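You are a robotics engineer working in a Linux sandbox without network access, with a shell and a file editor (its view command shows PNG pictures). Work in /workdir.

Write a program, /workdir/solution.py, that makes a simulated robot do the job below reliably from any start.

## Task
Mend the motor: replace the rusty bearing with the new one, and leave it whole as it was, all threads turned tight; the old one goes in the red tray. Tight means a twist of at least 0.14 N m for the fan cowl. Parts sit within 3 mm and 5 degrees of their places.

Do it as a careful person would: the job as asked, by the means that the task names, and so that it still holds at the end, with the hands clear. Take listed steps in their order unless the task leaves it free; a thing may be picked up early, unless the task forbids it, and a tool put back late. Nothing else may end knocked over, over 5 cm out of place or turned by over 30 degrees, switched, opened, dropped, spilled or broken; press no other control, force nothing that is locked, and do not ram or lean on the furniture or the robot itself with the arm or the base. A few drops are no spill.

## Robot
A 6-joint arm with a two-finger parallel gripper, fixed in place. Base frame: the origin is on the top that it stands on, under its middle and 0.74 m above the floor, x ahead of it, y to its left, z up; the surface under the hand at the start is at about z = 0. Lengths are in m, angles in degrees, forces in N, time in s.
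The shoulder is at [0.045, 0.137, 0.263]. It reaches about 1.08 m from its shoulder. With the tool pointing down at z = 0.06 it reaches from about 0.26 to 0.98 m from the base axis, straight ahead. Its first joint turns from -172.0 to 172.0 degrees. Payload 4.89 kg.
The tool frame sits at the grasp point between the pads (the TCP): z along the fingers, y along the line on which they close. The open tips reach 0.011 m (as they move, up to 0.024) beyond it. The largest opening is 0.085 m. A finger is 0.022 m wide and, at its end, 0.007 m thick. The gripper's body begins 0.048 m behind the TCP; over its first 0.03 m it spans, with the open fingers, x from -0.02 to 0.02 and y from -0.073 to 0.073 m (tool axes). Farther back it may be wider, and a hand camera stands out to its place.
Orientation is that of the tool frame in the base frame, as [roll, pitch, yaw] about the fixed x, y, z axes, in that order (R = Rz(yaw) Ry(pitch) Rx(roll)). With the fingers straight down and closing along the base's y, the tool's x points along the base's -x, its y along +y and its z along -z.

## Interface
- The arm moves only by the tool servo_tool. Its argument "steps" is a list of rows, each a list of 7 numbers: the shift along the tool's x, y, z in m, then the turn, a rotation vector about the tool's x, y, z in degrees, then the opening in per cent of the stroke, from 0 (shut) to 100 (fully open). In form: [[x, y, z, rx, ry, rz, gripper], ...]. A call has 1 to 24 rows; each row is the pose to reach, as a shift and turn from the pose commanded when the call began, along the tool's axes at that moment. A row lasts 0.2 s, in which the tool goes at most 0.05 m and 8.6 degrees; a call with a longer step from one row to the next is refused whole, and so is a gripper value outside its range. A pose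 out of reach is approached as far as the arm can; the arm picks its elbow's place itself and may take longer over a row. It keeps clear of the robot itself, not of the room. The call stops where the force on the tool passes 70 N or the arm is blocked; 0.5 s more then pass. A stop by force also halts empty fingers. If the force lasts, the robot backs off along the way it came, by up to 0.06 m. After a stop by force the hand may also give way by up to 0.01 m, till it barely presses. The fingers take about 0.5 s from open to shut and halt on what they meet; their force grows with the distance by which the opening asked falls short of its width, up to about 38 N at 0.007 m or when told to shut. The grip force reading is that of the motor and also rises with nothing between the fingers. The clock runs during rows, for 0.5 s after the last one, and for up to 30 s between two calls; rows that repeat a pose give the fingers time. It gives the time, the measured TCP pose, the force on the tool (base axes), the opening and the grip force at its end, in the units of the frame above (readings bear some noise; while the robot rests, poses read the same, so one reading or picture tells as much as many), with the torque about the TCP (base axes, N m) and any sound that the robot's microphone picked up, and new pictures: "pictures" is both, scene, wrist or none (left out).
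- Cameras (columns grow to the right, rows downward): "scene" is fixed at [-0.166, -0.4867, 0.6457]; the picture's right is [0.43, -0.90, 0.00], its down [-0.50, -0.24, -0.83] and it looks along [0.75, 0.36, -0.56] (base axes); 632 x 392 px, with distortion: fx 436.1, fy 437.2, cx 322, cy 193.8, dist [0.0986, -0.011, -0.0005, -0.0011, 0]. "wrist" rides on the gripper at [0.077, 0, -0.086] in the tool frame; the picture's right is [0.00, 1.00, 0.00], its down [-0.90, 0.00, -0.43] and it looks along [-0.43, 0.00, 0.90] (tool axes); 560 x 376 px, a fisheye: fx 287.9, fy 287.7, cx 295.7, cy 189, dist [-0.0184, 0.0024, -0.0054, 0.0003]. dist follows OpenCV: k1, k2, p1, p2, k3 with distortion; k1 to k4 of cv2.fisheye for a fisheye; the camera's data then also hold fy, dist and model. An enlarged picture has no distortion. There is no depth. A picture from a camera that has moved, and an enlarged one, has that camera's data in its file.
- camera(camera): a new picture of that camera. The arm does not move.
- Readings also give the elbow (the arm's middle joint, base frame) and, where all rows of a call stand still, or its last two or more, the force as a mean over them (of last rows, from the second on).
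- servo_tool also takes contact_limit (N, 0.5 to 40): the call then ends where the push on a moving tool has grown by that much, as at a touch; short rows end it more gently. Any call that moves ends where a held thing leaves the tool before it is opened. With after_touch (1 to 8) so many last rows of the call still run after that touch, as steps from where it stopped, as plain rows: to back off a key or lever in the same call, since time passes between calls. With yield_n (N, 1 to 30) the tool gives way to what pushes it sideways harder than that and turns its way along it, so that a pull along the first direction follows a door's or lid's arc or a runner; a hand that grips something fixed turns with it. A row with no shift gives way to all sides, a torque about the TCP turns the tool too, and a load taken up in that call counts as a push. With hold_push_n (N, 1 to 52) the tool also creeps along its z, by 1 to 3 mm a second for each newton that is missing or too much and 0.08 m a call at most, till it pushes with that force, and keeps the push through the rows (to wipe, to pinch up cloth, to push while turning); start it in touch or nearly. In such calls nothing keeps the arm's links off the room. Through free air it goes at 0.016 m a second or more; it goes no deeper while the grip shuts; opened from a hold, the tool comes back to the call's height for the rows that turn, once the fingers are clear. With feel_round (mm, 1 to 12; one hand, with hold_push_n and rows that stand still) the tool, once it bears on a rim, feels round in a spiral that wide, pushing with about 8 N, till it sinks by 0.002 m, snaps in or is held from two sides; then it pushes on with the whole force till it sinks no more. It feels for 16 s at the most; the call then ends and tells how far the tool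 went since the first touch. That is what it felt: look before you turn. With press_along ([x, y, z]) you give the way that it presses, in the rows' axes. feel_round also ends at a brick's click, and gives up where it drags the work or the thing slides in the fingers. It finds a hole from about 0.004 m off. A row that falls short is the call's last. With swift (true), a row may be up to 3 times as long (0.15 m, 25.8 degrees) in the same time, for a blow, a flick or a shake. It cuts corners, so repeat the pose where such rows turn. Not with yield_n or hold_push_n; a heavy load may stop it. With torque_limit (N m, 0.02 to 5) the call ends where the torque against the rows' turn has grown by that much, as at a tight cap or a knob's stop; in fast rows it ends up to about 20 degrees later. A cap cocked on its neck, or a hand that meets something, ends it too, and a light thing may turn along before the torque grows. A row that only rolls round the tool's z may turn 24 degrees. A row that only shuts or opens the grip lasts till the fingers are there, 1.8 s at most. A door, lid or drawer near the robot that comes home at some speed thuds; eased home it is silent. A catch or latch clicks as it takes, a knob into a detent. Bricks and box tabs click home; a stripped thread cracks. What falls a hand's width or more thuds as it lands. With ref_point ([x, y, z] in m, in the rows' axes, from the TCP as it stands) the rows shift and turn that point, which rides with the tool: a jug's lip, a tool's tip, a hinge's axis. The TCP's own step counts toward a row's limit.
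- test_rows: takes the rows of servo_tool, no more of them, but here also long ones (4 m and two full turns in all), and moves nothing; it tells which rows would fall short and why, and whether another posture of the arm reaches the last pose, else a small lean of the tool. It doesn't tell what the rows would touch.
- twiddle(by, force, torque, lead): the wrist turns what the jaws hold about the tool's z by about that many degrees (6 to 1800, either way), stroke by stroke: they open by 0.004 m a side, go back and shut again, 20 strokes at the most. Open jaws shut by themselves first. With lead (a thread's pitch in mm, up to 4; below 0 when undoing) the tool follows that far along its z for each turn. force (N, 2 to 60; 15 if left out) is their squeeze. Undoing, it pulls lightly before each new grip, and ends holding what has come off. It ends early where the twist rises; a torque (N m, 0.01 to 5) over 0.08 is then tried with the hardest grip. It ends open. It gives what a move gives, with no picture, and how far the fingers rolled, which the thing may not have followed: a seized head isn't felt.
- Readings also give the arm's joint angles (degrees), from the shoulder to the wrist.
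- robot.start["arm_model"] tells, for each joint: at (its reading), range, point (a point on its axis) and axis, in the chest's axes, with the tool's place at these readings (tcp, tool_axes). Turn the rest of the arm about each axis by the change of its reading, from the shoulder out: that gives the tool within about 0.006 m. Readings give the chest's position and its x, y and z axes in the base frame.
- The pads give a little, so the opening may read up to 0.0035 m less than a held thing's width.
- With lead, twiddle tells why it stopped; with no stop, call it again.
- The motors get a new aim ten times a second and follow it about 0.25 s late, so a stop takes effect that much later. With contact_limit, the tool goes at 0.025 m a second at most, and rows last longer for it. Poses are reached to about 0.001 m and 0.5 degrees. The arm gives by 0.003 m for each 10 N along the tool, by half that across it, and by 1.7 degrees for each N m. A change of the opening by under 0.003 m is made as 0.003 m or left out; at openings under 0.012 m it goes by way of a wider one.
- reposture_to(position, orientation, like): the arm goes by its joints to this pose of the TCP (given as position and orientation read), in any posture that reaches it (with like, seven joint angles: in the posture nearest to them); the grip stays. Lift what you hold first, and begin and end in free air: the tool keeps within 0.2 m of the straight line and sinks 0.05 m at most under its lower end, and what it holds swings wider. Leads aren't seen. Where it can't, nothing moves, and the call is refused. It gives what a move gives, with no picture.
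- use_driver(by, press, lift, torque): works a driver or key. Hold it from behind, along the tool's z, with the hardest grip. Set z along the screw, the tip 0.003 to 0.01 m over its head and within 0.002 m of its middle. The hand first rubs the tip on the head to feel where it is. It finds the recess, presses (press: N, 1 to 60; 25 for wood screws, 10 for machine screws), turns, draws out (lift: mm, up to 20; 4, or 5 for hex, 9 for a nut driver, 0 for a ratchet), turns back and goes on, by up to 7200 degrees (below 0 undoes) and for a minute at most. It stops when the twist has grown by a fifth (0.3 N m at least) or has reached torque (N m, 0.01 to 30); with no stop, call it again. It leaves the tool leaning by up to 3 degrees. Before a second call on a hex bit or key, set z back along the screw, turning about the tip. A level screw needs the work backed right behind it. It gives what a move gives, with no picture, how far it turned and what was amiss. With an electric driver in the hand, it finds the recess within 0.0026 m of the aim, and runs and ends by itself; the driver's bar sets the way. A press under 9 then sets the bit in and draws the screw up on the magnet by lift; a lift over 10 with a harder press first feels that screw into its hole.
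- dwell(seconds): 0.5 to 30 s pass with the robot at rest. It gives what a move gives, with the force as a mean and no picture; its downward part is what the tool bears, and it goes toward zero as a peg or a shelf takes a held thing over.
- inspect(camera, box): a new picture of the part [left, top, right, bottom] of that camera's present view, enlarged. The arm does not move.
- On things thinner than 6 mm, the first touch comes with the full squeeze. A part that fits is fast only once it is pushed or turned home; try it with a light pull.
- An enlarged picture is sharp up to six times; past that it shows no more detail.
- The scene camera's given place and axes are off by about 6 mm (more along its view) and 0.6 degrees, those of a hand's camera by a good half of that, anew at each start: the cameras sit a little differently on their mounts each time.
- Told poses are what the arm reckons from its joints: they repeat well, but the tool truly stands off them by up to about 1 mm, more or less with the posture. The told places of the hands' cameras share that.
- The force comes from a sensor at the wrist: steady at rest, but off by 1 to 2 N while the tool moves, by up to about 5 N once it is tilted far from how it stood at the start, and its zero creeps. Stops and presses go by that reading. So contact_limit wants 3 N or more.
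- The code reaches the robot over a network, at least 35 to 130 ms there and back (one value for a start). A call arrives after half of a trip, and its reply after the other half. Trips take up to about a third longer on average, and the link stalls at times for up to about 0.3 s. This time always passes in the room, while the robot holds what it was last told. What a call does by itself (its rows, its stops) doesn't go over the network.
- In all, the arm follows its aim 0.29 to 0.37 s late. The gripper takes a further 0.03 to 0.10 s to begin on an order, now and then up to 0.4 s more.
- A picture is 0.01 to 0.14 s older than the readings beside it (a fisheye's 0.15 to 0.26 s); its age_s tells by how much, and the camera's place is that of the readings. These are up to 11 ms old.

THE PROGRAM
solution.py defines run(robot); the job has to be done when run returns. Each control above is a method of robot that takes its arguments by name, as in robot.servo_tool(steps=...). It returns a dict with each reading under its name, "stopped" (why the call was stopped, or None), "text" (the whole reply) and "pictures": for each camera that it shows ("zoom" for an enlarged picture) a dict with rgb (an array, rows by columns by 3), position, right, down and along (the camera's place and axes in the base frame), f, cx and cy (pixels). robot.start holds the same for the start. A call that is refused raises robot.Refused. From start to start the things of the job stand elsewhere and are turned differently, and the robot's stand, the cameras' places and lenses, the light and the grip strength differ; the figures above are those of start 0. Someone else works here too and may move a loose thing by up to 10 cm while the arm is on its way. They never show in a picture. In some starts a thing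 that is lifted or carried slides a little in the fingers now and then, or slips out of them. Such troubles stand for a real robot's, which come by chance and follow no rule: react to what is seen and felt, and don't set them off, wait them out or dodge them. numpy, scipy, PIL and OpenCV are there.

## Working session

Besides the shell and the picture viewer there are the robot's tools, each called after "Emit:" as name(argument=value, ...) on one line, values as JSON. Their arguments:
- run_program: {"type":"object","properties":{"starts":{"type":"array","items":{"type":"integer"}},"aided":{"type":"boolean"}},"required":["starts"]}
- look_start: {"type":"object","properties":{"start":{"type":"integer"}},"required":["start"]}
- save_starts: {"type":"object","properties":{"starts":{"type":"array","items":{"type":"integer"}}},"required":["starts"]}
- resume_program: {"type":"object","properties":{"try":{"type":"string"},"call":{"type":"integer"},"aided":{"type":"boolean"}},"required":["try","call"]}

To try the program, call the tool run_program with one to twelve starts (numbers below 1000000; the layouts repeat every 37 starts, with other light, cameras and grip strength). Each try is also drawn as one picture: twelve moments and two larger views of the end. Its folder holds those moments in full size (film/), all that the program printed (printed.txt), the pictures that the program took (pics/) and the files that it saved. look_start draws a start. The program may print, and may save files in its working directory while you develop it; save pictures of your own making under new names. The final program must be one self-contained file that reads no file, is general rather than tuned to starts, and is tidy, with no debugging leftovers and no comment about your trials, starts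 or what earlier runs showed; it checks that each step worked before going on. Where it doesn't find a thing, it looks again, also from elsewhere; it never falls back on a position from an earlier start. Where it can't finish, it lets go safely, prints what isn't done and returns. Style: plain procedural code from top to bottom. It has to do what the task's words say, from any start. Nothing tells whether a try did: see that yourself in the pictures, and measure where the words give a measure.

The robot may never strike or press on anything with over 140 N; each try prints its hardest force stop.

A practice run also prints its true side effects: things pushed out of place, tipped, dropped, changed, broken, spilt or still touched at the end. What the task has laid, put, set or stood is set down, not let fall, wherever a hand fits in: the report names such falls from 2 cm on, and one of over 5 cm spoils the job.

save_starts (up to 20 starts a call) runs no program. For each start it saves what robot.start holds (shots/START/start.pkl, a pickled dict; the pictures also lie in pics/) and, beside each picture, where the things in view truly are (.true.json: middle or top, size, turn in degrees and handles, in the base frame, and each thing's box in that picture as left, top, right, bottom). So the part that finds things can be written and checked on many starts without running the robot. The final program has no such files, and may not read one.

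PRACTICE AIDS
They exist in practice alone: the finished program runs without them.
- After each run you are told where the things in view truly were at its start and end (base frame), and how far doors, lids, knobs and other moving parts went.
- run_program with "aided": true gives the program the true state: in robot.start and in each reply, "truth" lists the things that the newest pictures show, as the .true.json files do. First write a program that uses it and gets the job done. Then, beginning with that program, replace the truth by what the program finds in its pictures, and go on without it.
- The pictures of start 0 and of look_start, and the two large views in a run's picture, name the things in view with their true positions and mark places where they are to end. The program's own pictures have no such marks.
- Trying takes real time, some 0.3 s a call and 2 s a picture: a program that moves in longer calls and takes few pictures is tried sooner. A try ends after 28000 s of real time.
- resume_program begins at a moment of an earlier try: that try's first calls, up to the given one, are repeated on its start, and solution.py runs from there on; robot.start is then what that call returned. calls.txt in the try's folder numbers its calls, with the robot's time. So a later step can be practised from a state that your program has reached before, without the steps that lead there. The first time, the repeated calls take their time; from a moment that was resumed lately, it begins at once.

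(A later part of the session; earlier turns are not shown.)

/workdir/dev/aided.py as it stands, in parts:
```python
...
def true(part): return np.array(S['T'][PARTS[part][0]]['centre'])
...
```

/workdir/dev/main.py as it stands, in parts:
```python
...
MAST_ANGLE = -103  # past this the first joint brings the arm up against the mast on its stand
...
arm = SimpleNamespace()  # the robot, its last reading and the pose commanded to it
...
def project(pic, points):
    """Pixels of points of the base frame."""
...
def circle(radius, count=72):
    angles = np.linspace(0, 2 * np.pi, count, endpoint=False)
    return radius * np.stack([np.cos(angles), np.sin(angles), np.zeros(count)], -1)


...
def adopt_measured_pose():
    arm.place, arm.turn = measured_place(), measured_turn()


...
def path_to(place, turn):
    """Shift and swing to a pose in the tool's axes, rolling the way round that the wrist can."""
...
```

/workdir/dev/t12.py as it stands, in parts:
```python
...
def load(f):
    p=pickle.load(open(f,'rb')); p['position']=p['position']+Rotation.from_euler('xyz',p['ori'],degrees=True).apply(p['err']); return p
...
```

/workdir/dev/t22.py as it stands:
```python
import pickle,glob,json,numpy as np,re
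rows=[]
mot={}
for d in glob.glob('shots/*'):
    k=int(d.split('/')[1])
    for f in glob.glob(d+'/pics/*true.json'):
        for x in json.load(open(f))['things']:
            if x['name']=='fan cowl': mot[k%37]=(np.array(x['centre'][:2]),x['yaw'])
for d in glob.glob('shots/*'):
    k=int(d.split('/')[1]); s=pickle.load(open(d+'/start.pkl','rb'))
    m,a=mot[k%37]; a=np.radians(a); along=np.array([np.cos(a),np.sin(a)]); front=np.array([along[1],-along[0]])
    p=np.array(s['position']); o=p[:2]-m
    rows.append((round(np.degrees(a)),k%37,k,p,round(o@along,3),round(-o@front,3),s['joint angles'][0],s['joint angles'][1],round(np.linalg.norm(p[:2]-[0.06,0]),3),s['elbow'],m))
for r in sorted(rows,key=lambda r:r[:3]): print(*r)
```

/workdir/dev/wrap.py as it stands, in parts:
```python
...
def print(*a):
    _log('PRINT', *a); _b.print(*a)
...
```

```bash
cd /workdir; python dev/t22.py | grep -E "^\S+ (32|33|35|5) " | cut -c1-150
```

```text
0 5 5 [0.5322 0.4472 0.3528] 0.032 0.662 31.5 20.7 0.65 [0.1838, 0.084, 0.6611] [ 0.5   -0.215]
0 5 42 [0.5317 0.4474 0.3527] 0.032 0.662 31.6 20.7 0.65 [0.1841, 0.0851, 0.661] [ 0.5   -0.215]
0 5 1004 [0.5321 0.4471 0.3533] 0.032 0.662 31.5 20.6 0.65 [0.184, 0.084, 0.6609] [ 0.5   -0.215]
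0 5 1041 [0.5325 0.4468 0.3529] 0.032 0.662 31.5 20.6 0.65 [0.184, 0.0839, 0.661] [ 0.5   -0.215]
0 32 32 [ 0.5804 -0.0383  0.3984] 0.03 0.177 -19.1 2.0 0.522 [0.077, 0.0019, 0.688] [ 0.55  -0.215]
0 32 69 [ 0.5724 -0.1015  0.353 ] 0.022 0.113 -26.1 3.2 0.522 [0.084, -0.0041, 0.687] [ 0.55  -0.215]
0 32 106 [ 0.6234 -0.1726  0.323 ] 0.073 0.042 -30.2 13.3 0.589 [0.1481, -0.043, 0.6771] [ 0.55  -0.215]
0 33 33 [0.3171 0.2874 0.5328] -0.234 0.55 27.6 -16.1 0.386 [-0.048, -0.047, 0.6708] [ 0.551 -0.263]
0 33 70 [0.3171 0.2871 0.5326] -0.234 0.55 27.6 -16.1 0.385 [-0.048, -0.047, 0.671] [ 0.551 -0.263]
0 33 107 [0.317  0.2871 0.5326] -0.234 0.55 27.6 -16.1 0.385 [-0.048, -0.047, 0.6709] [ 0.551 -0.263]
0 33 144 [0.3167 0.2872 0.5324] -0.234 0.55 27.6 -16.1 0.385 [-0.0479, -0.0469, 0.671] [ 0.551 -0.263]
0 33 181 [0.3166 0.2873 0.5324] -0.234 0.55 27.6 -16.1 0.385 [-0.048, -0.0469, 0.6711] [ 0.551 -0.263]
0 33 218 [0.3172 0.2866 0.533 ] -0.234 0.55 27.6 -16.0 0.385 [-0.0469, -0.0472, 0.6709] [ 0.551 -0.263]
0 33 255 [0.317  0.2873 0.5326] -0.234 0.55 27.6 -16.1 0.385 [-0.0479, -0.047, 0.6711] [ 0.551 -0.263]
0 33 292 [0.3174 0.287  0.5322] -0.234 0.55 27.5 -16.1 0.386 [-0.0471, -0.0467, 0.671] [ 0.551 -0.263]
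0 33 329 [0.3166 0.2875 0.5327] -0.234 0.55 27.7 -16.1 0.385 [-0.048, -0.048, 0.671] [ 0.551 -0.263]
0 33 366 [0.3167 0.287  0.5325] -0.234 0.55 27.6 -16.2 0.385 [-0.0481, -0.047, 0.671] [ 0.551 -0.263]
0 33 403 [0.3169 0.2872 0.5328] -0.234 0.55 27.6 -16.1 0.385 [-0.048, -0.0469, 0.671] [ 0.551 -0.263]
0 33 440 [0.3169 0.2874 0.5325] -0.234 0.55 27.6 -16.1 0.385 [-0.0479, -0.0471, 0.671] [ 0.551 -0.263]
0 35 35 [ 0.5407 -0.147   0.3207] 0.041 0.018 -32.4 1.8 0.503 [0.0749, -0.001, 0.688] [ 0.5   -0.165]
0 35 72 [0.4777 0.1905 0.3525] -0.022 0.356 7.5 -5.6 0.459 [0.0181, 0.0009, 0.686] [ 0.5   -0.165]
0 35 109 [0.5189 0.0821 0.354 ] 0.019 0.247 -6.6 -4.7 0.466 [0.0259, 0.0112, 0.6869] [ 0.5   -0.165]
```

Emit:
run_program(starts=[7000])

```text
start 7000: the program ran to its end; ended at 1061 s after 452 calls; force stops 0; side effects: none; picture: runs/069_start7000/film.png
truly, at the start (base frame, m): new bearing middle [0.268, -0.371, 0.008], turned 73.0 degrees; motor fan middle [0.165, -0.6, 0.129], turned 90.0 degrees; fan cowl middle [0.165, -0.6, 0.116], turned 90.0 degrees; red tray top [0.19, -0.84, 0.004], turned 90.0 degrees; leaflet middle [-0.068, -0.476, 0.133], turned 73.0 degrees; white spares tray middle [0.268, -0.371, 0.007], turned 73.0 degrees
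truly, at the end (base frame, m): motor fan middle [0.165, -0.6, 0.129], turned 90.0 degrees; fan cowl middle [0.165, -0.6, 0.116], turned -90.0 degrees; rusty bearing middle [0.189, -0.838, 0.008], turned 90.0 degrees; red tray top [0.19, -0.84, 0.004], turned 90.0 degrees; leaflet middle [-0.068, -0.476, 0.133], turned 73.0 degrees; red tray middle [0.19, -0.84, 0.015], turned 90.0 degrees; white spares tray middle [0.268, -0.371, 0.007], turned 73.0 degrees
end shield: it is not between the fingers
The motor is mended and the rusty bearing lies in the red tray.
```

```bash
cd /workdir/dev; python - <<'EOF'
import pickle, json, numpy as np, cv2, glob
from main import project
mot={}
for d in glob.glob('../shots/*'):
    k=int(d.split('/')[-1])
    for f in glob.glob(d+'/pics/*true.json'):
        for x in json.load(open(f))['things']:
            if x['name']=='fan cowl': mot[k%37]=(np.array(x['centre'][:2]),x['yaw'])
pickle.dump(mot,open('mot.pkl','wb'))
tiles=[]
for k in (33,70,107,144,181,218):
    s=pickle.load(open(f'../shots/{k}/start.pkl','rb')); p=s['pictures']['scene']; im=cv2.resize(p['rgb'],None,fx=3,fy=3,interpolation=cv2.INTER_CUBIC)
    def line(a,b,c):
        q=project(p,np.linspace(a,b,30))*3+1
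        cv2.polylines(im,[q.astype(np.int32)],False,c,1)
    for z in (0.41,0.5): line([-0.12,0.176,z],[1.2,0.176,z],(255,255,0))
    line([-0.12,0.182,0],[-0.12,0.182,0.5],(255,0,255)); line([-0.08,-0.17,0.1],[-0.08,-0.17,0.9],(255,0,0))
    c=(project(p,np.array([0.0,0.05,0.3]))*3).astype(int); x0=int(np.clip(c[0]-260,0,im.shape[1]-520)); y0=int(np.clip(c[1]-260,0,im.shape[0]-520))
    tiles.append(im[y0:y0+520,x0:x0+520]); print(k,np.round(p['position'],2))
cv2.imwrite('o.png',np.vstack([np.hstack(tiles[:3]),np.hstack(tiles[3:])])[...,::-1])
am=s['arm_model']; print({k:v for k,v in am.items()})
EOF
```

```text
33 [ 1.14 -0.71  0.87]
70 [ 0.95 -0.7   1.02]
107 [-0.25 -0.46  0.88]
144 [-0.57 -0.52  1.02]
181 [ 1.   -0.97  1.27]
218 [ 1.08 -0.83  0.81]
{'at': [27.55, -16.05, 0.0, 90.68, 74.55, 90.1, 27.68], 'range': [[-170.0, 170.0], [-95.0, 112.0], [0.0, 0.0], [2.0, 164.0], [-66.0, 273.0], [-170.0, 170.0], [-175.0, 175.0]], 'point': [[0.06, 0.0, 0.0], [-0.0038, 0.1223, 0.0], [-0.0038, 0.1223, 0.0], [-0.0474, -0.0481, 0.4085], [0.2877, 0.1267, 0.5124], [0.229, 0.2393, 0.5124], [0.3176, 0.2853, 0.4122]], 'axis': [[0.0, 0.0, 1.0], [-0.4626, 0.8866, 0.0], [0.0, 0.0, 0.0], [-0.4626, 0.8866, 0.0], [0.4626, -0.8866, 0.0], [-0.8866, -0.4626, 0.0015], [-0.0005, -0.0023, -1.0]], 'slides': [False, False, False, False, False, False, False], 'tcp': [0.3175, 0.285, 0.2702], 'tool_axes': [[-1.0, 0.0022, 0.0005], [0.0022, 1.0, -0.0023], [-0.0005, -0.0023, -1.0]]}
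```

View /workdir/dev/o.png

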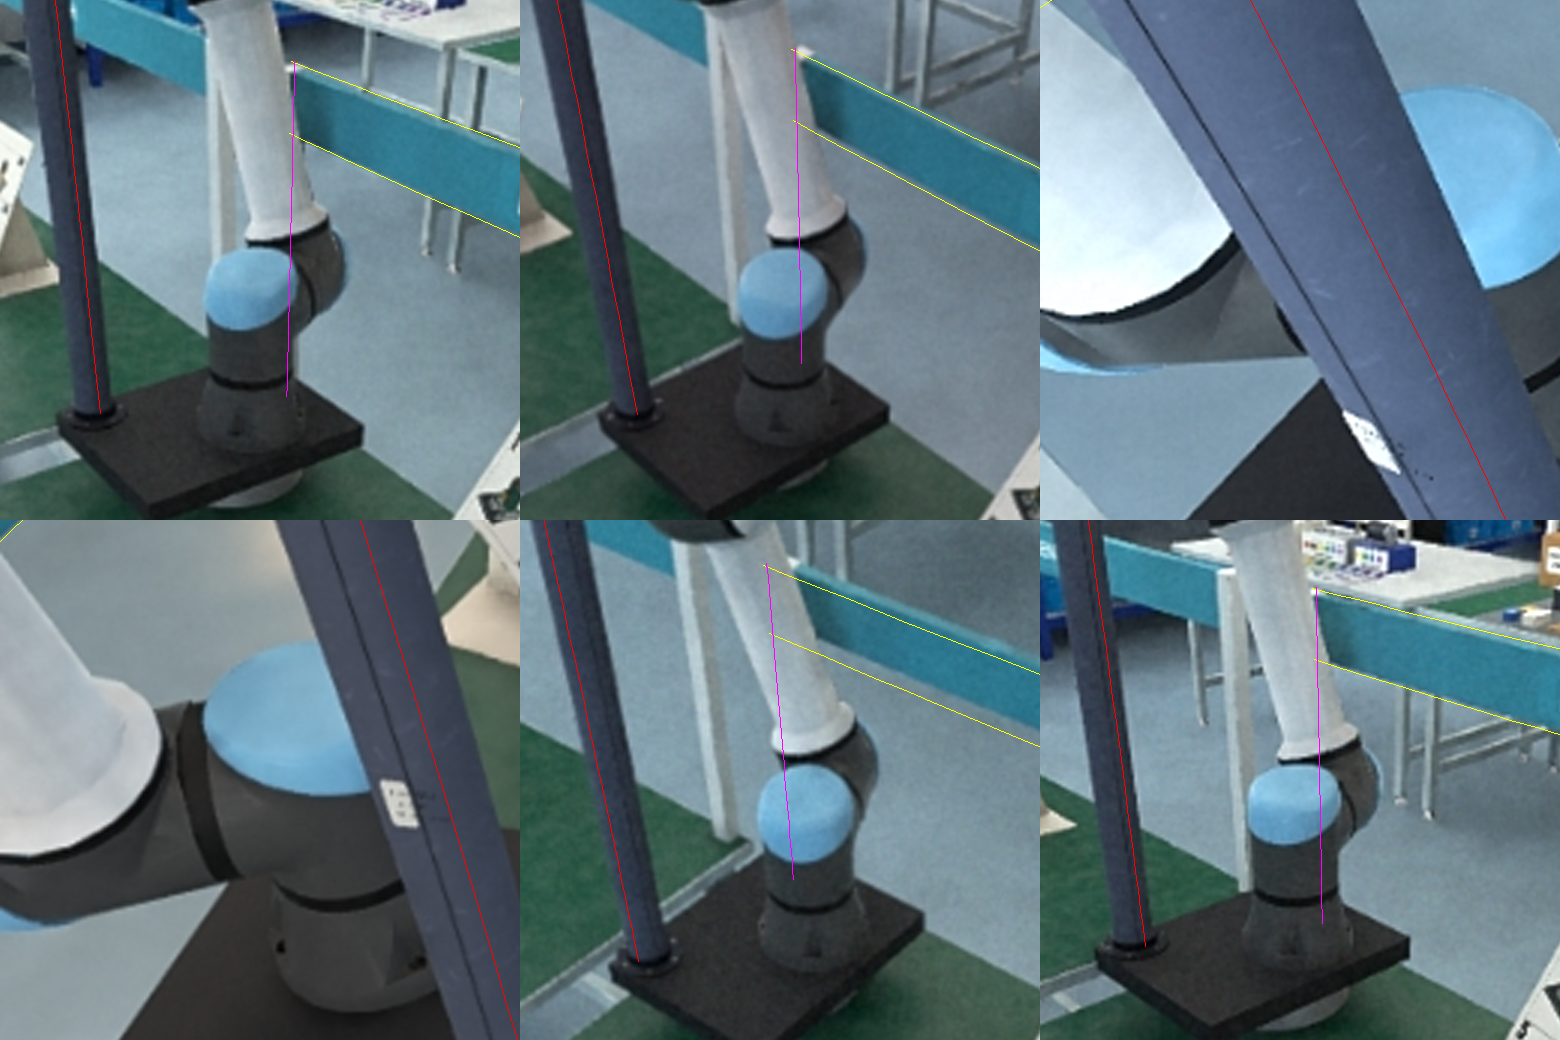

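```bash
cd /workdir/dev; cat > t32.py <<'EOF'
import numpy as np, cv2
from scipy import ndimage
j1=np.radians(np.arange(-170,170.1,0.5))[:,None,None]; j2=np.radians(np.arange(-95,112.1,0.5))[None,:,None]; t=np.linspace(0,1,41)
def pts(lat,l):
    d=l*np.sin(j2); return 0.06-lat*np.sin(j1)+d*np.cos(j1), lat*np.cos(j1)+d*np.sin(j1), 0.2631+l*np.cos(j2)+0*j1
def box(P,lo,hi): return np.sqrt(sum(np.maximum(np.maximum(a-p,p-b),0)**2 for p,a,b in zip(P,lo,hi)))
ys=0.176
parts=[(pts(0.138,0.4*t),0.05),(pts(0.038+0.12*t,0*t),0.06)]
gap={n:np.min([f(P).min(-1)-r for P,r in parts],0) for n,f in dict(
 sign=lambda P:box(P,(-0.12,ys,0.41),(1.2,ys+0.01,0.5)), post=lambda P:box(P,(-0.135,ys,0),(-0.105,ys+0.025,0.5)),
 mast=lambda P:np.hypot(P[0]+0.08,P[1]+0.17)-0.022).items()}
g=np.min(list(gap.values()),0); ix=lambda a,b:(int((a+170)*2),int((b+95)*2))
for name,goal in (('normal',(-42,15)),('flipped',(165.5,-15))):
    for m in np.arange(0.01,-0.04,-0.001):
        lab,_=ndimage.label(g>m)
        if lab[ix(27.5,-16)] and lab[ix(27.5,-16)]==lab[ix(*goal)]: print(name,'best clearance on any path',round(m,3)); break
im=np.full(g.shape+(3,),255,np.uint8)
for n,c in dict(sign=(200,150,0),post=(0,0,220),mast=(90,90,90)).items(): im[gap[n]<0]=c
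im=im.transpose(1,0,2)[::-1].copy()
for a,b,l in ((27.5,-16,'start'),(-42,15,'motor'),(165.5,-15,'flip')):
    x,y=ix(a,b); cv2.circle(im,(x,im.shape[0]-y),4,(0,160,0),-1); cv2.putText(im,l,(x-25,im.shape[0]-y+18),0,0.5,(0,120,0))
cv2.imwrite('o.png',im)
EOF
python t32.py; cd ..; cat dev/main.py > solution.py; cat >> solution.py <<'EOF'


def run(robot):
    vars(arm).update(robot=robot, reading=robot.start, opening=100.0, held=None, snapped=False,
                     camera_error=np.zeros(3), least_angle=MAST_ANGLE)
    adopt_measured_pose()
    goal = np.array([0.551, -0.263, 0.53])
    shift, swing = path_to(goal, arm.turn)
    print("TEST", robot.test_rows(steps=[[*shift.tolist(), *swing.tolist(), 100]])["text"])
    for like in ([165.5, -15, 0, 90, 90, 90, 0], [-42, 15, 0, 70, 90, 90, -42]):
        try:
            r = robot.reposture_to(position=goal.tolist(), orientation=[180, 0, 180], like=like)
            print("LIKE", like, r["text"])
            break
        except robot.Refused as e:
            print("LIKE", like, "REFUSED", e)
    raise RuntimeError("experiment over")
EOF
```

```text
normal best clearance on any path -0.013
flipped best clearance on any path -0.02
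```

View /workdir/dev/o.png

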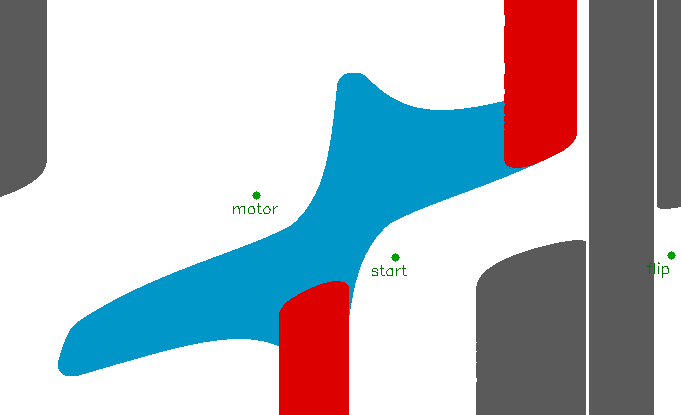

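Emit:
run_program(starts=[33], aided=true)

```text
start 33: the program crashed; ended at 2 s after 2 calls; force stops 0; side effects: pressed on return bench with the arm or base; picture: runs/070_start33/film.png
truly, at the start (base frame, m): new bearing middle [0.76, -0.4, 0.008], turned 19.0 degrees; motor fan middle [0.551, -0.263, 0.129], turned 0.0 degrees; fan cowl middle [0.551, -0.263, 0.116], turned 0.0 degrees; red tray top [0.311, -0.288, 0.004], turned 0.0 degrees
truly, at the end (base frame, m): new bearing middle [0.76, -0.4, 0.008], turned 19.0 degrees; motor fan middle [0.551, -0.263, 0.129], turned 0.0 degrees; fan cowl middle [0.551, -0.263, 0.116], turned 0.0 degrees; red tray top [0.311, -0.288, 0.004], turned 0.0 degrees
TEST every row is in reach
LIKE [165.5, -15, 0, 90, 90, 90, 0] time_s: 2.1
position: [0.4, 0.2344, 0.538]
orientation: [179.5, -0.1, -179.8]
wrist_force: [-3.4, 4.0, -1.2]
moment: [-0.38, -0.27, -0.03]
grip_width: 0.0851
grasp_force: 0.1
joint angles: [15.3, -12.1, 0.0, 87.1, 75.1, 89.5, 15.1]
elbow: [-0.0279, -0.0159, 0.679]
the upper arm leant on something, up to 249 N
chest position: [-0.0002, 0.0005, 0.263]
chest axes: [[1.0, 0.0003, 0.0003], [-0.0003, 1.0, -0.0003], [-0.0003, 0.0003, 1.0]]
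hardest press of base, trunk or arm so far: 249 N
stops so far: 1
stopped: the arm was blocked (upper arm on something outside); the commanded pose is now the measured one
Traceback (most recent call last):
  File "solution.py", line 1053, in run
    raise RuntimeError("experiment over")
RuntimeError: experiment over
```

```bash
cd /workdir; cp dev/main.py solution.py; cat $(ls -d runs/*_start33 | tail -1)/printed.txt
```

```text
TEST every row is in reach
LIKE [165.5, -15, 0, 90, 90, 90, 0] time_s: 2.1
position: [0.4, 0.2344, 0.538]
orientation: [179.5, -0.1, -179.8]
wrist_force: [-3.4, 4.0, -1.2]
moment: [-0.38, -0.27, -0.03]
grip_width: 0.0851
grasp_force: 0.1
joint angles: [15.3, -12.1, 0.0, 87.1, 75.1, 89.5, 15.1]
elbow: [-0.0279, -0.0159, 0.679]
the upper arm leant on something, up to 249 N
chest position: [-0.0002, 0.0005, 0.263]
chest axes: [[1.0, 0.0003, 0.0003], [-0.0003, 1.0, -0.0003], [-0.0003, 0.0003, 1.0]]
hardest press of base, trunk or arm so far: 249 N
stops so far: 1
stopped: the arm was blocked (upper arm on something outside); the commanded pose is now the measured one
Traceback (most recent call last):
  File "solution.py", line 1053, in run
    raise RuntimeError("experiment over")
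RuntimeError: experiment over
```

```bash
cd /workdir; cmp dev/main.py solution.py && echo same; wc -l solution.py; sed -n 1,420p dev/main.py
```

```text
same
1036 solution.py
"""Replace the rusty rear bearing of a small upright motor.

The cowl is unscrewed, the fan, the end shield and the old bearing are pulled off the shaft, and
the motor is built up again round the new bearing. Every part is found by the concentric rings on
its upper face. A part that has slipped or been moved is looked for, stood up if it has toppled,
and taken afresh. Lengths are in m, angles in degrees, forces in N, twists in N m.
"""
from collections import namedtuple
from itertools import product
from types import SimpleNamespace

import cv2
import numpy as np
from scipy import ndimage
from scipy.optimize import least_squares
from scipy.spatial.transform import Rotation

# seat: height of the part's underside on the motor; reach: TCP above that underside in a grip;
# press_gap: opening to press it home with; rings, under: radii of the edges on its two faces.
Part = namedtuple("Part", "name width height seat reach press_gap rings under")
COWL = Part("fan cowl", 0.056, 0.056, 0.088, 0.040, None,
            (0.028, 0.0236, 0.0196, 0.01755, 0.01355, 0.01155), (0.0283, 0.0254))
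FAN = Part("fan", 0.046, 0.014, 0.122, 0.0235, 0.014, (0.02305, 0.02095, 0.00825, 0.00405), (0.0233, 0.004))
SHIELD = Part("end shield", 0.050, 0.023, 0.096, 0.0235, 0.019, (0.01945, 0.00575), (0.025, 0.0229))
OLD = Part("rusty bearing", 0.030, 0.009, 0.106, 0.0245, None, *[(0.015, 0.01245, 0.0077, 0.005)] * 2)
NEW = Part("new bearing", 0.030, 0.009, 0.106, 0.0245, 0.014, *[(0.0144, 0.0124, 0.00755, 0.0057)] * 2)

# top: middle of a part's upper face; normal: the way in which that face looks.
Pose = namedtuple("Pose", "top normal")

SHAFT_TIP = 0.138
COWL_TOP = COWL.seat + COWL.height
COWL_TWIST = 0.25
TRAY_FLOOR = 0.004
SIGN_DISTANCE = 0.44  # the sign over the bench's back edge hangs this far behind the motor
CARRY_HEIGHT, SURVEY_HEIGHT, SIGN_CLEARANCE = 0.21, 0.36, 0.58

STROKE = 0.085
FINGERTIP = 0.0242  # the nearly shut fingers end this far beyond the TCP
HAND_LENGTH = 0.24  # from the wrist to the TCP
WRIST_OFFSET = 0.1  # from the forearm's end out to the hand's axis
BASE_AXIS = np.array([0.06, 0.0])
SHOULDER_OFFSET = 0.1335
SIDEWAYS_GIVE = 0.00015  # of the arm, in m for each N
MAST_ANGLE = -103  # past this the first joint brings the arm up against the mast on its stand
UP = np.array([0.0, 0.0, 1.0])
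LEAN_CAMERA_UP, LEAN_CAMERA_DOWN = 78, -48  # how far the hand can lean close over the bench
UPRIGHT = 8  # a part that leans less than this is taken as standing
LEAST_SHARE = 0.55  # of a face's rings that have to be seen
TRIES = 8

arm = SimpleNamespace()  # the robot, its last reading and the pose commanded to it
bench = SimpleNamespace()  # what has been found on the bench so far


class Unfinished(Exception):
    """The job cannot go on."""


class Retry(Exception):
    """The part is not where or as it should be and has to be taken afresh."""


class NoRoom(Retry):
    """The hand or the arm cannot get to the part."""


# ---------------------------------------------------------------- pictures

def project(pic, points):
    """Pixels of points of the base frame."""
    axes = np.array([pic["right"], pic["down"], pic["along"]])
    local = (np.asarray(points, float) - pic["position"]) @ axes.T
    x, y = np.moveaxis(local[..., :2] / np.maximum(local[..., 2:], 1e-6), -1, 0)
    radius = np.maximum(np.hypot(x, y), 1e-9)
    if pic.get("model") == "fisheye":
        angle = np.arctan(radius)
        scale = angle * np.polyval([*pic["dist"][::-1], 1], angle**2) / radius
        u, v = x * scale, y * scale
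    else:
        k1, k2, p1, p2, k3 = pic.get("dist", [0] * 5)
        scale = np.polyval([k3, k2, k1, 1], radius**2)
        u = x * scale + 2 * p1 * x * y + p2 * (radius**2 + 2 * x * x)
        v = y * scale + 2 * p2 * x * y + p1 * (radius**2 + 2 * y * y)
    pixels = np.stack([pic["cx"] + pic["f"] * u, pic["cy"] + pic.get("fy", pic["f"]) * v], -1)
    return np.where((radius < 1.6)[..., None], pixels, -9.0)


def colours(pic, points):
    """Colours seen at an array of points; NaN outside the picture."""
    pixels = project(pic, points).astype(np.float32)
    rgb = cv2.remap(pic["rgb"].astype(np.float32), pixels.reshape(len(pixels), -1, 2), None,
                    cv2.INTER_LINEAR, borderValue=(np.nan,) * 3)
    return rgb.reshape(*pixels.shape[:-1], 3)


def smoothed(pic):
    return dict(pic, rgb=cv2.GaussianBlur(pic["rgb"], (5, 5), 0.9))


def is_green(rgb):
    red, green, blue = np.moveaxis(rgb, -1, 0)
    return (green**2 > 1.25 * (red + 2) * (blue + 2)) & (green > 0.93 * np.maximum(red, blue))


def is_red(rgb):
    red, green, blue = np.moveaxis(rgb, -1, 0)
    return (red > 1.7 * np.maximum(green, blue) + 8) & (green < 1.35 * blue + 6)


def bench_brightness(pic):
    return np.median(pic["rgb"][is_green(pic["rgb"].astype(float))][:, 1])


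def level_grid(centre, span, pitch):
    ticks = np.arange(-int(span / pitch), int(span / pitch) + 1) * pitch
    x, y = np.meshgrid(ticks, ticks, indexing="ij")
    return np.stack([x, y, np.zeros_like(x)], -1) + centre


def circle(radius, count=72):
    angles = np.linspace(0, 2 * np.pi, count, endpoint=False)
    return radius * np.stack([np.cos(angles), np.sin(angles), np.zeros(count)], -1)


def unit(vector):
    return vector / (np.linalg.norm(vector) + 1e-12)


def angle(first, second):
    return np.degrees(np.arctan2(np.linalg.norm(np.cross(first, second)), first @ second))


def tipping(start, end):
    """The shortest rotation that takes one direction to another."""
    return Rotation.from_rotvec(angle(start, end) * unit(np.cross(start, end)), degrees=True)


def tilt(pose):
    return angle(pose.normal, UP)


def lies_flat(pose):
    return not 25 < tilt(pose) < 155


def best(scores, grid):
    return scores.max(), grid.reshape(-1, 3)[scores.argmax()]


def peaks(scores, grid, count, apart, least=0):
    """The best points of a scored grid, at some distance from each other."""
    for _ in range(count):
        score, point = best(scores, grid)
        if score > least:
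            yield point
        scores = np.where(np.linalg.norm(grid - point, axis=-1) < apart, 0, scores)


def motor_candidates(pic):
    """Places where a black cylinder seems to stand over a dark plate on the green bench."""
    pic = smoothed(pic)
    grid = level_grid(np.zeros(3), 0.85, 0.005)
    toward = (pic["position"] - grid) * [1, 1, 0]
    toward /= np.linalg.norm(toward, axis=-1, keepdims=True) + 1e-9
    across = np.cross(UP, toward)
    level = bench_brightness(pic)

    def sample(offsets):
        return np.stack([colours(pic, grid + a * toward + b * across + z * UP) for a, b, z in offsets])

    def dark(rgb, limit):
        return ((rgb.max(-1) < limit * level) & ~is_green(rgb)).mean(0)

    cowl = sample([(0, b, z) for b in (-0.02, 0, 0.02) for z in (0.095, 0.115, 0.135)])
    beside = sample([(0, -0.04, 0.12), (0, 0.04, 0.12), (-0.04, 0, COWL_TOP)])
    plate = sample([p + 0.01 * UP for p in circle(0.046, 8) if p[0] > -0.01])
    around = sample([p for p in circle(0.1, 16) if p[0] > -0.01])
    scores = 2 * dark(cowl, 0.75) + 1 - dark(beside, 0.75) + dark(plate, 1.3) + is_green(around).mean(0)
    in_reach = np.abs(np.linalg.norm(grid, axis=-1) - 0.58) < 0.27
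    return [point[:2] for point in peaks(ndimage.gaussian_filter(scores, 1) * in_reach, grid, 3, 0.08)]


def red_tray(pic, near, span):
    """Middle of the largest broad red patch, or None."""
    grid = level_grid([*near, 0.02], span, 0.002)
    red = ndimage.binary_fill_holes(is_red(colours(smoothed(pic), grid)))
    labels, count = ndimage.label(ndimage.binary_opening(red, iterations=10))
    if not count:
        return None
    patch = labels == 1 + np.bincount(labels.ravel())[1:].argmax()
    return grid[patch].mean(0)[:2] if patch.sum() * 0.002**2 > 0.004 else None


def ring_scores(pic, radii, centre, normal, span, pitch):
    """For each point of a grid on a plane, how well edges run round it at the radii (up to 1)."""
    flat = level_grid(np.zeros(3), span + max(radii), pitch)
    grid = centre + flat @ tipping(UP, normal).as_matrix().T
    view = cv2.GaussianBlur(np.log(colours(pic, grid) + 12), (5, 5), 0.9)
    slope = np.nan_to_num(np.gradient(view, axis=0) + 1j * np.gradient(view, axis=1))
    edges = (slope**2).sum(-1) / ((np.abs(slope) ** 2).sum(-1) + 0.006)
    offsets = level_grid(np.zeros(3), max(radii) + 2 * pitch, pitch) @ [1, 1j, 0]
    bands = [np.clip(1 - np.abs(np.abs(offsets) - radius) / pitch, 0, 1) for radius in radii]
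    kernel = np.mean([band / band.sum() for band in bands], 0) * np.exp(2j * np.angle(offsets))
    scores = cv2.filter2D(edges.real, -1, kernel.real) + cv2.filter2D(edges.imag, -1, kernel.imag)
    return np.where(np.abs(flat).max(-1) <= span, scores, 0), grid


def best_rings(pic, radii, centre, normal, span, rises, pitch):
    """Score and middle of the best rings on several parallel planes."""
    trials = [best(*ring_scores(pic, radii, centre + rise * normal, normal, span, pitch)) for rise in rises]
    return max(trials, key=lambda trial: trial[0])


def fit_rings(pic, radii, centre, normal):
    """Fit concentric circles to the edges near them: centre, normal and share of them seen."""
    spokes = np.tile(circle(1.0), (len(radii), 1))
    sizes = np.repeat(radii, len(spokes) // len(radii))
    first, plane = np.array([*centre, 0, 0]), tipping(UP, normal)

    def lean(values):
        return plane * Rotation.from_rotvec([*values[3:], 0])

    def misfit(values, rays, wanted):
        axis = lean(values).apply(UP)
        hits = pic["position"] + rays * ((values[:3] - pic["position"]) @ axis / (rays @ axis))[:, None]
        prior = (values - first) * [0.02, 0.02, 0.02, 0.002, 0.002]
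        return np.r_[np.linalg.norm(hits - values[:3], axis=1) - wanted, prior]

    values = first
    for window in (0.0014, 0.001, 0.0007):
        lengths = sizes[:, None] + np.arange(-window, window, 0.00005)
        lines = values[:3] + lean(values).apply(spokes)[:, None] * lengths[..., None]
        profile = cv2.GaussianBlur(np.log(colours(pic, lines) + 12), (9, 1), 2)
        contrast = np.nan_to_num(np.linalg.norm(profile[:, 8:] - profile[:, :-8], axis=-1))
        edge = contrast.argmax(1)
        sharp = (contrast.max(1) > 0.06) & (edge > 0) & (edge < contrast.shape[1] - 1)
        rays = lines[np.arange(len(lines)), edge + 4][sharp] - pic["position"]
        fit = least_squares(misfit, values, args=(rays, sizes[sharp]), loss="cauchy", f_scale=0.00015,
                            x_scale=[0.001] * 3 + [0.03] * 2)
        values = fit.x
    return values[:3], lean(values).apply(UP), (np.abs(fit.fun[:-5]) < 0.0003).sum() / len(sizes)


def face_fits(pic, part, upper, centre, normal):
    """Tell apart, by their colour and by the fan's blades, the faces whose rings are alike."""
    inner, outer = (np.nan_to_num(colours(pic, centre + tipping(UP, normal).apply(circle(radius, 144))))
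                    for radius in (0.01, 0.016))
    red, green, blue = np.median(inner, 0)
    bladed = np.abs(np.diff(np.log(outer[:, 1] + 12))).mean() > 0.075
    if part in (OLD, NEW):
        return (blue > 1.35 * max(red, green)) == (part is NEW)
    if part is COWL:
        return green < 130
    if part is FAN and upper:
        return bladed
    return not bladed and green > 70 and blue < 1.5 * red and green < 1.3 * red


def pose_in(pic, part, guess, span, rises):
    """A part's pose near a guessed one, from the face turned to the camera, and the share seen."""
    side = np.sign(guess.normal @ (pic["position"] - guess.top))
    radii, depth = (part.rings, 0) if side > 0 else (part.under, part.height)
    outward = side * guess.normal
    score, centre = best_rings(pic, radii, guess.top - depth * guess.normal, outward, span, rises, 0.0005)
    centre, outward, share = fit_rings(pic, radii, centre, outward)
    if score < 0.3 or not face_fits(pic, part, side > 0, centre, outward):
        share = 0
    return Pose(centre + depth * side * outward, side * outward), share


def above_bench(part, pose):
    """Whether a pose is possible, with no corner of the part sunk into the bench."""
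    lowest = pose.top[2] - part.height * max(0, pose.normal[2]) - part.width / 2 * np.hypot(*pose.normal[:2])
    return lowest > -0.006


def likely_poses(pic, part, near):
    """The poses round a point, however tilted, that suit one picture best."""
    sight = unit(pic["position"] - near)
    ways = np.vstack([circle(np.sin(lean), int(1 + 42 * np.sin(lean))) + np.cos(lean) * UP
                      for lean in np.radians([0, 10, 20, 30, 40, 90])])
    for radii, depth, side in ((part.rings, 0, 1), (part.under, part.height, -1)):
        trials = [(*best_rings(pic, radii, near, way, 0.03, np.arange(-4, 5) * 0.009, 0.001), way)
                  for way in ways[ways @ sight > 0.25]]
        for _, centre, way in sorted(trials, key=lambda trial: -trial[0])[:5]:
            pose, share = pose_in(pic, part, Pose(centre - depth * way, side * way), 0.003, (-0.004, 0, 0.004))
            if share > 0.4 and above_bench(part, pose):
                yield pose


def shares_seen(pics, part, pose):
    """How much of a part in a given pose each picture shows, the best first."""
    fits = [pose_in(pic, part, pose, 0.006, (-0.003, 0, 0.003)) for pic in pics]
    return sorted((share * (angle(seen.normal, pose.normal) < 10) for seen, share in fits), reverse=True)


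# ---------------------------------------------------------------- the arm

def call(control, **arguments):
    arm.reading = getattr(arm.robot, control)(**arguments)
    arm.snapped |= "snap" in arm.reading["text"]
    return arm.reading


def measured_place():
    return np.array(arm.reading["position"], float)


def measured_turn():
    return Rotation.from_euler("xyz", arm.reading["orientation"], degrees=True)


def adopt_measured_pose():
    arm.place, arm.turn = measured_place(), measured_turn()


def push():
    """Force with which the hand presses down."""
    return arm.reading["wrist_force"][2]


def first_joint(place):
    """Angle of the first joint with the wrist over a place."""
    x, y = np.moveaxis(place[..., :2] - BASE_AXIS, -1, 0)
    return np.degrees(np.arctan2(y, x) - np.arcsin(SHOULDER_OFFSET / np.hypot(x, y).clip(SHOULDER_OFFSET)))


def at_ease(xy, nearest=0.36, farthest=0.83):
    """The nearest place at which the arm is neither cramped, stretched out nor swung too far."""
    offset = unit(xy - BASE_AXIS) * np.clip(np.linalg.norm(xy - BASE_AXIS), nearest, farthest)
    swing = Rotation.from_euler("z", max(0, arm.least_angle - first_joint(BASE_AXIS + offset)), degrees=True)
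    return BASE_AXIS + swing.as_matrix()[:2, :2] @ offset


def pointing_down(place, roll):
    """The fingers straight down at a place, with the last joint at the given angle."""
    return Rotation.from_euler("xyz", [180, 0, 180 + first_joint(place) - roll], degrees=True)


def camera_toward(place, way, limit=170):
    """The fingers straight down, the camera on the given side as far as the last joint allows."""
    roll = first_joint(place) - np.degrees(np.arctan2(-way[1], -way[0]))
    return pointing_down(place, np.clip((roll + 180) % 360 - 180, -limit, limit))


def working_turn(xy):
    """Keep the camera's side of the hand away from the leaflet, or from the motor when beside it."""
    outward = xy - bench.motor
    return camera_toward(xy, outward if 0.02 < np.linalg.norm(outward) < 0.16 else bench.front, 150)


def leaning(xy, way, lean):
    """The hand leaning back in a direction, the camera on top for a positive lean, else below."""
    return camera_toward(xy, way if lean < 0 else -way) * Rotation.from_euler("y", lean, degrees=True)


def straightened(turn):
    """The nearest way of holding the hand with the fingers straight down."""
    return tipping(turn.apply(UP), -UP) * turn


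def path_to(place, turn):
    """Shift and swing to a pose in the tool's axes, rolling the way round that the wrist can."""
    swing = (arm.turn.inv() * turn).as_rotvec(degrees=True)
    roll = arm.reading["joint angles"][-1] + swing[2] + first_joint(place) - first_joint(arm.place)
    if abs(roll) > 180 and abs(swing[2]) > 20:
        swing *= 1 - 360 / np.linalg.norm(swing)
    return arm.turn.inv().apply(place - arm.place), swing


def move(place=None, turn=None, step=0.04, **options):
    """Go straight to a pose and let the arm settle; return whether a touch ended the move."""
    place = arm.place if place is None else np.array(place, float)
    turn = arm.turn if turn is None else turn
    for _ in range(20):
        shift, swing = path_to(place, turn)
        count = int(max(1, np.ceil(np.linalg.norm(shift) / step - 0.01), np.ceil(np.linalg.norm(swing) / 8)))
        shares = np.minimum(np.arange(1, min(count + 2, 22) + 1) / count, 1)
        rows = [[*(share * shift).tolist(), *(share * swing).tolist(), arm.opening] for share in shares]
        reading = call("servo_tool", steps=rows, **options)
        stop, way, done = reading["stopped"] or "", arm.turn.apply(shift), shares[-1]
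        if "measured one" in stop:
            adopt_measured_pose()
        else:
            if stop:
                done = np.clip((measured_place() - arm.place) @ way / (way @ way + 1e-12), 0, 1)
            arm.place = arm.place + done * way
            arm.turn = arm.turn * Rotation.from_rotvec(done * swing, degrees=True)
        if "passed its limit" in stop or "blocked" in stop:
            adopt_measured_pose()
            raise Unfinished("the arm has run into something")
        if "out of reach" in reading["text"]:
            adopt_measured_pose()
            raise NoRoom("the arm does not reach that way")
        if arm.held and abs(reading["grip_width"] - arm.held.width) > 0.005:
            bench.seen[arm.held], arm.held = measured_place()[:2], None
            raise Retry("it slipped out of the fingers")
        if "left the tool" not in stop and (stop or done == 1):
            return bool(stop)
    raise Unfinished("a move does not come to its end")


def at_height(z):
    return np.array([*arm.place[:2], z])


def rise(z, step=0.02):
    if arm.place[2] < z:
        move(at_height(z), step=step)


def lower(z, step=0.005):
    """Go down feeling for a touch; return whether there was one."""
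    return move(at_height(z), step=step, contact_limit=4)


def open_to(width):
    arm.opening = float(min(100, 100 * width / STROKE))
    arm.held = None
```

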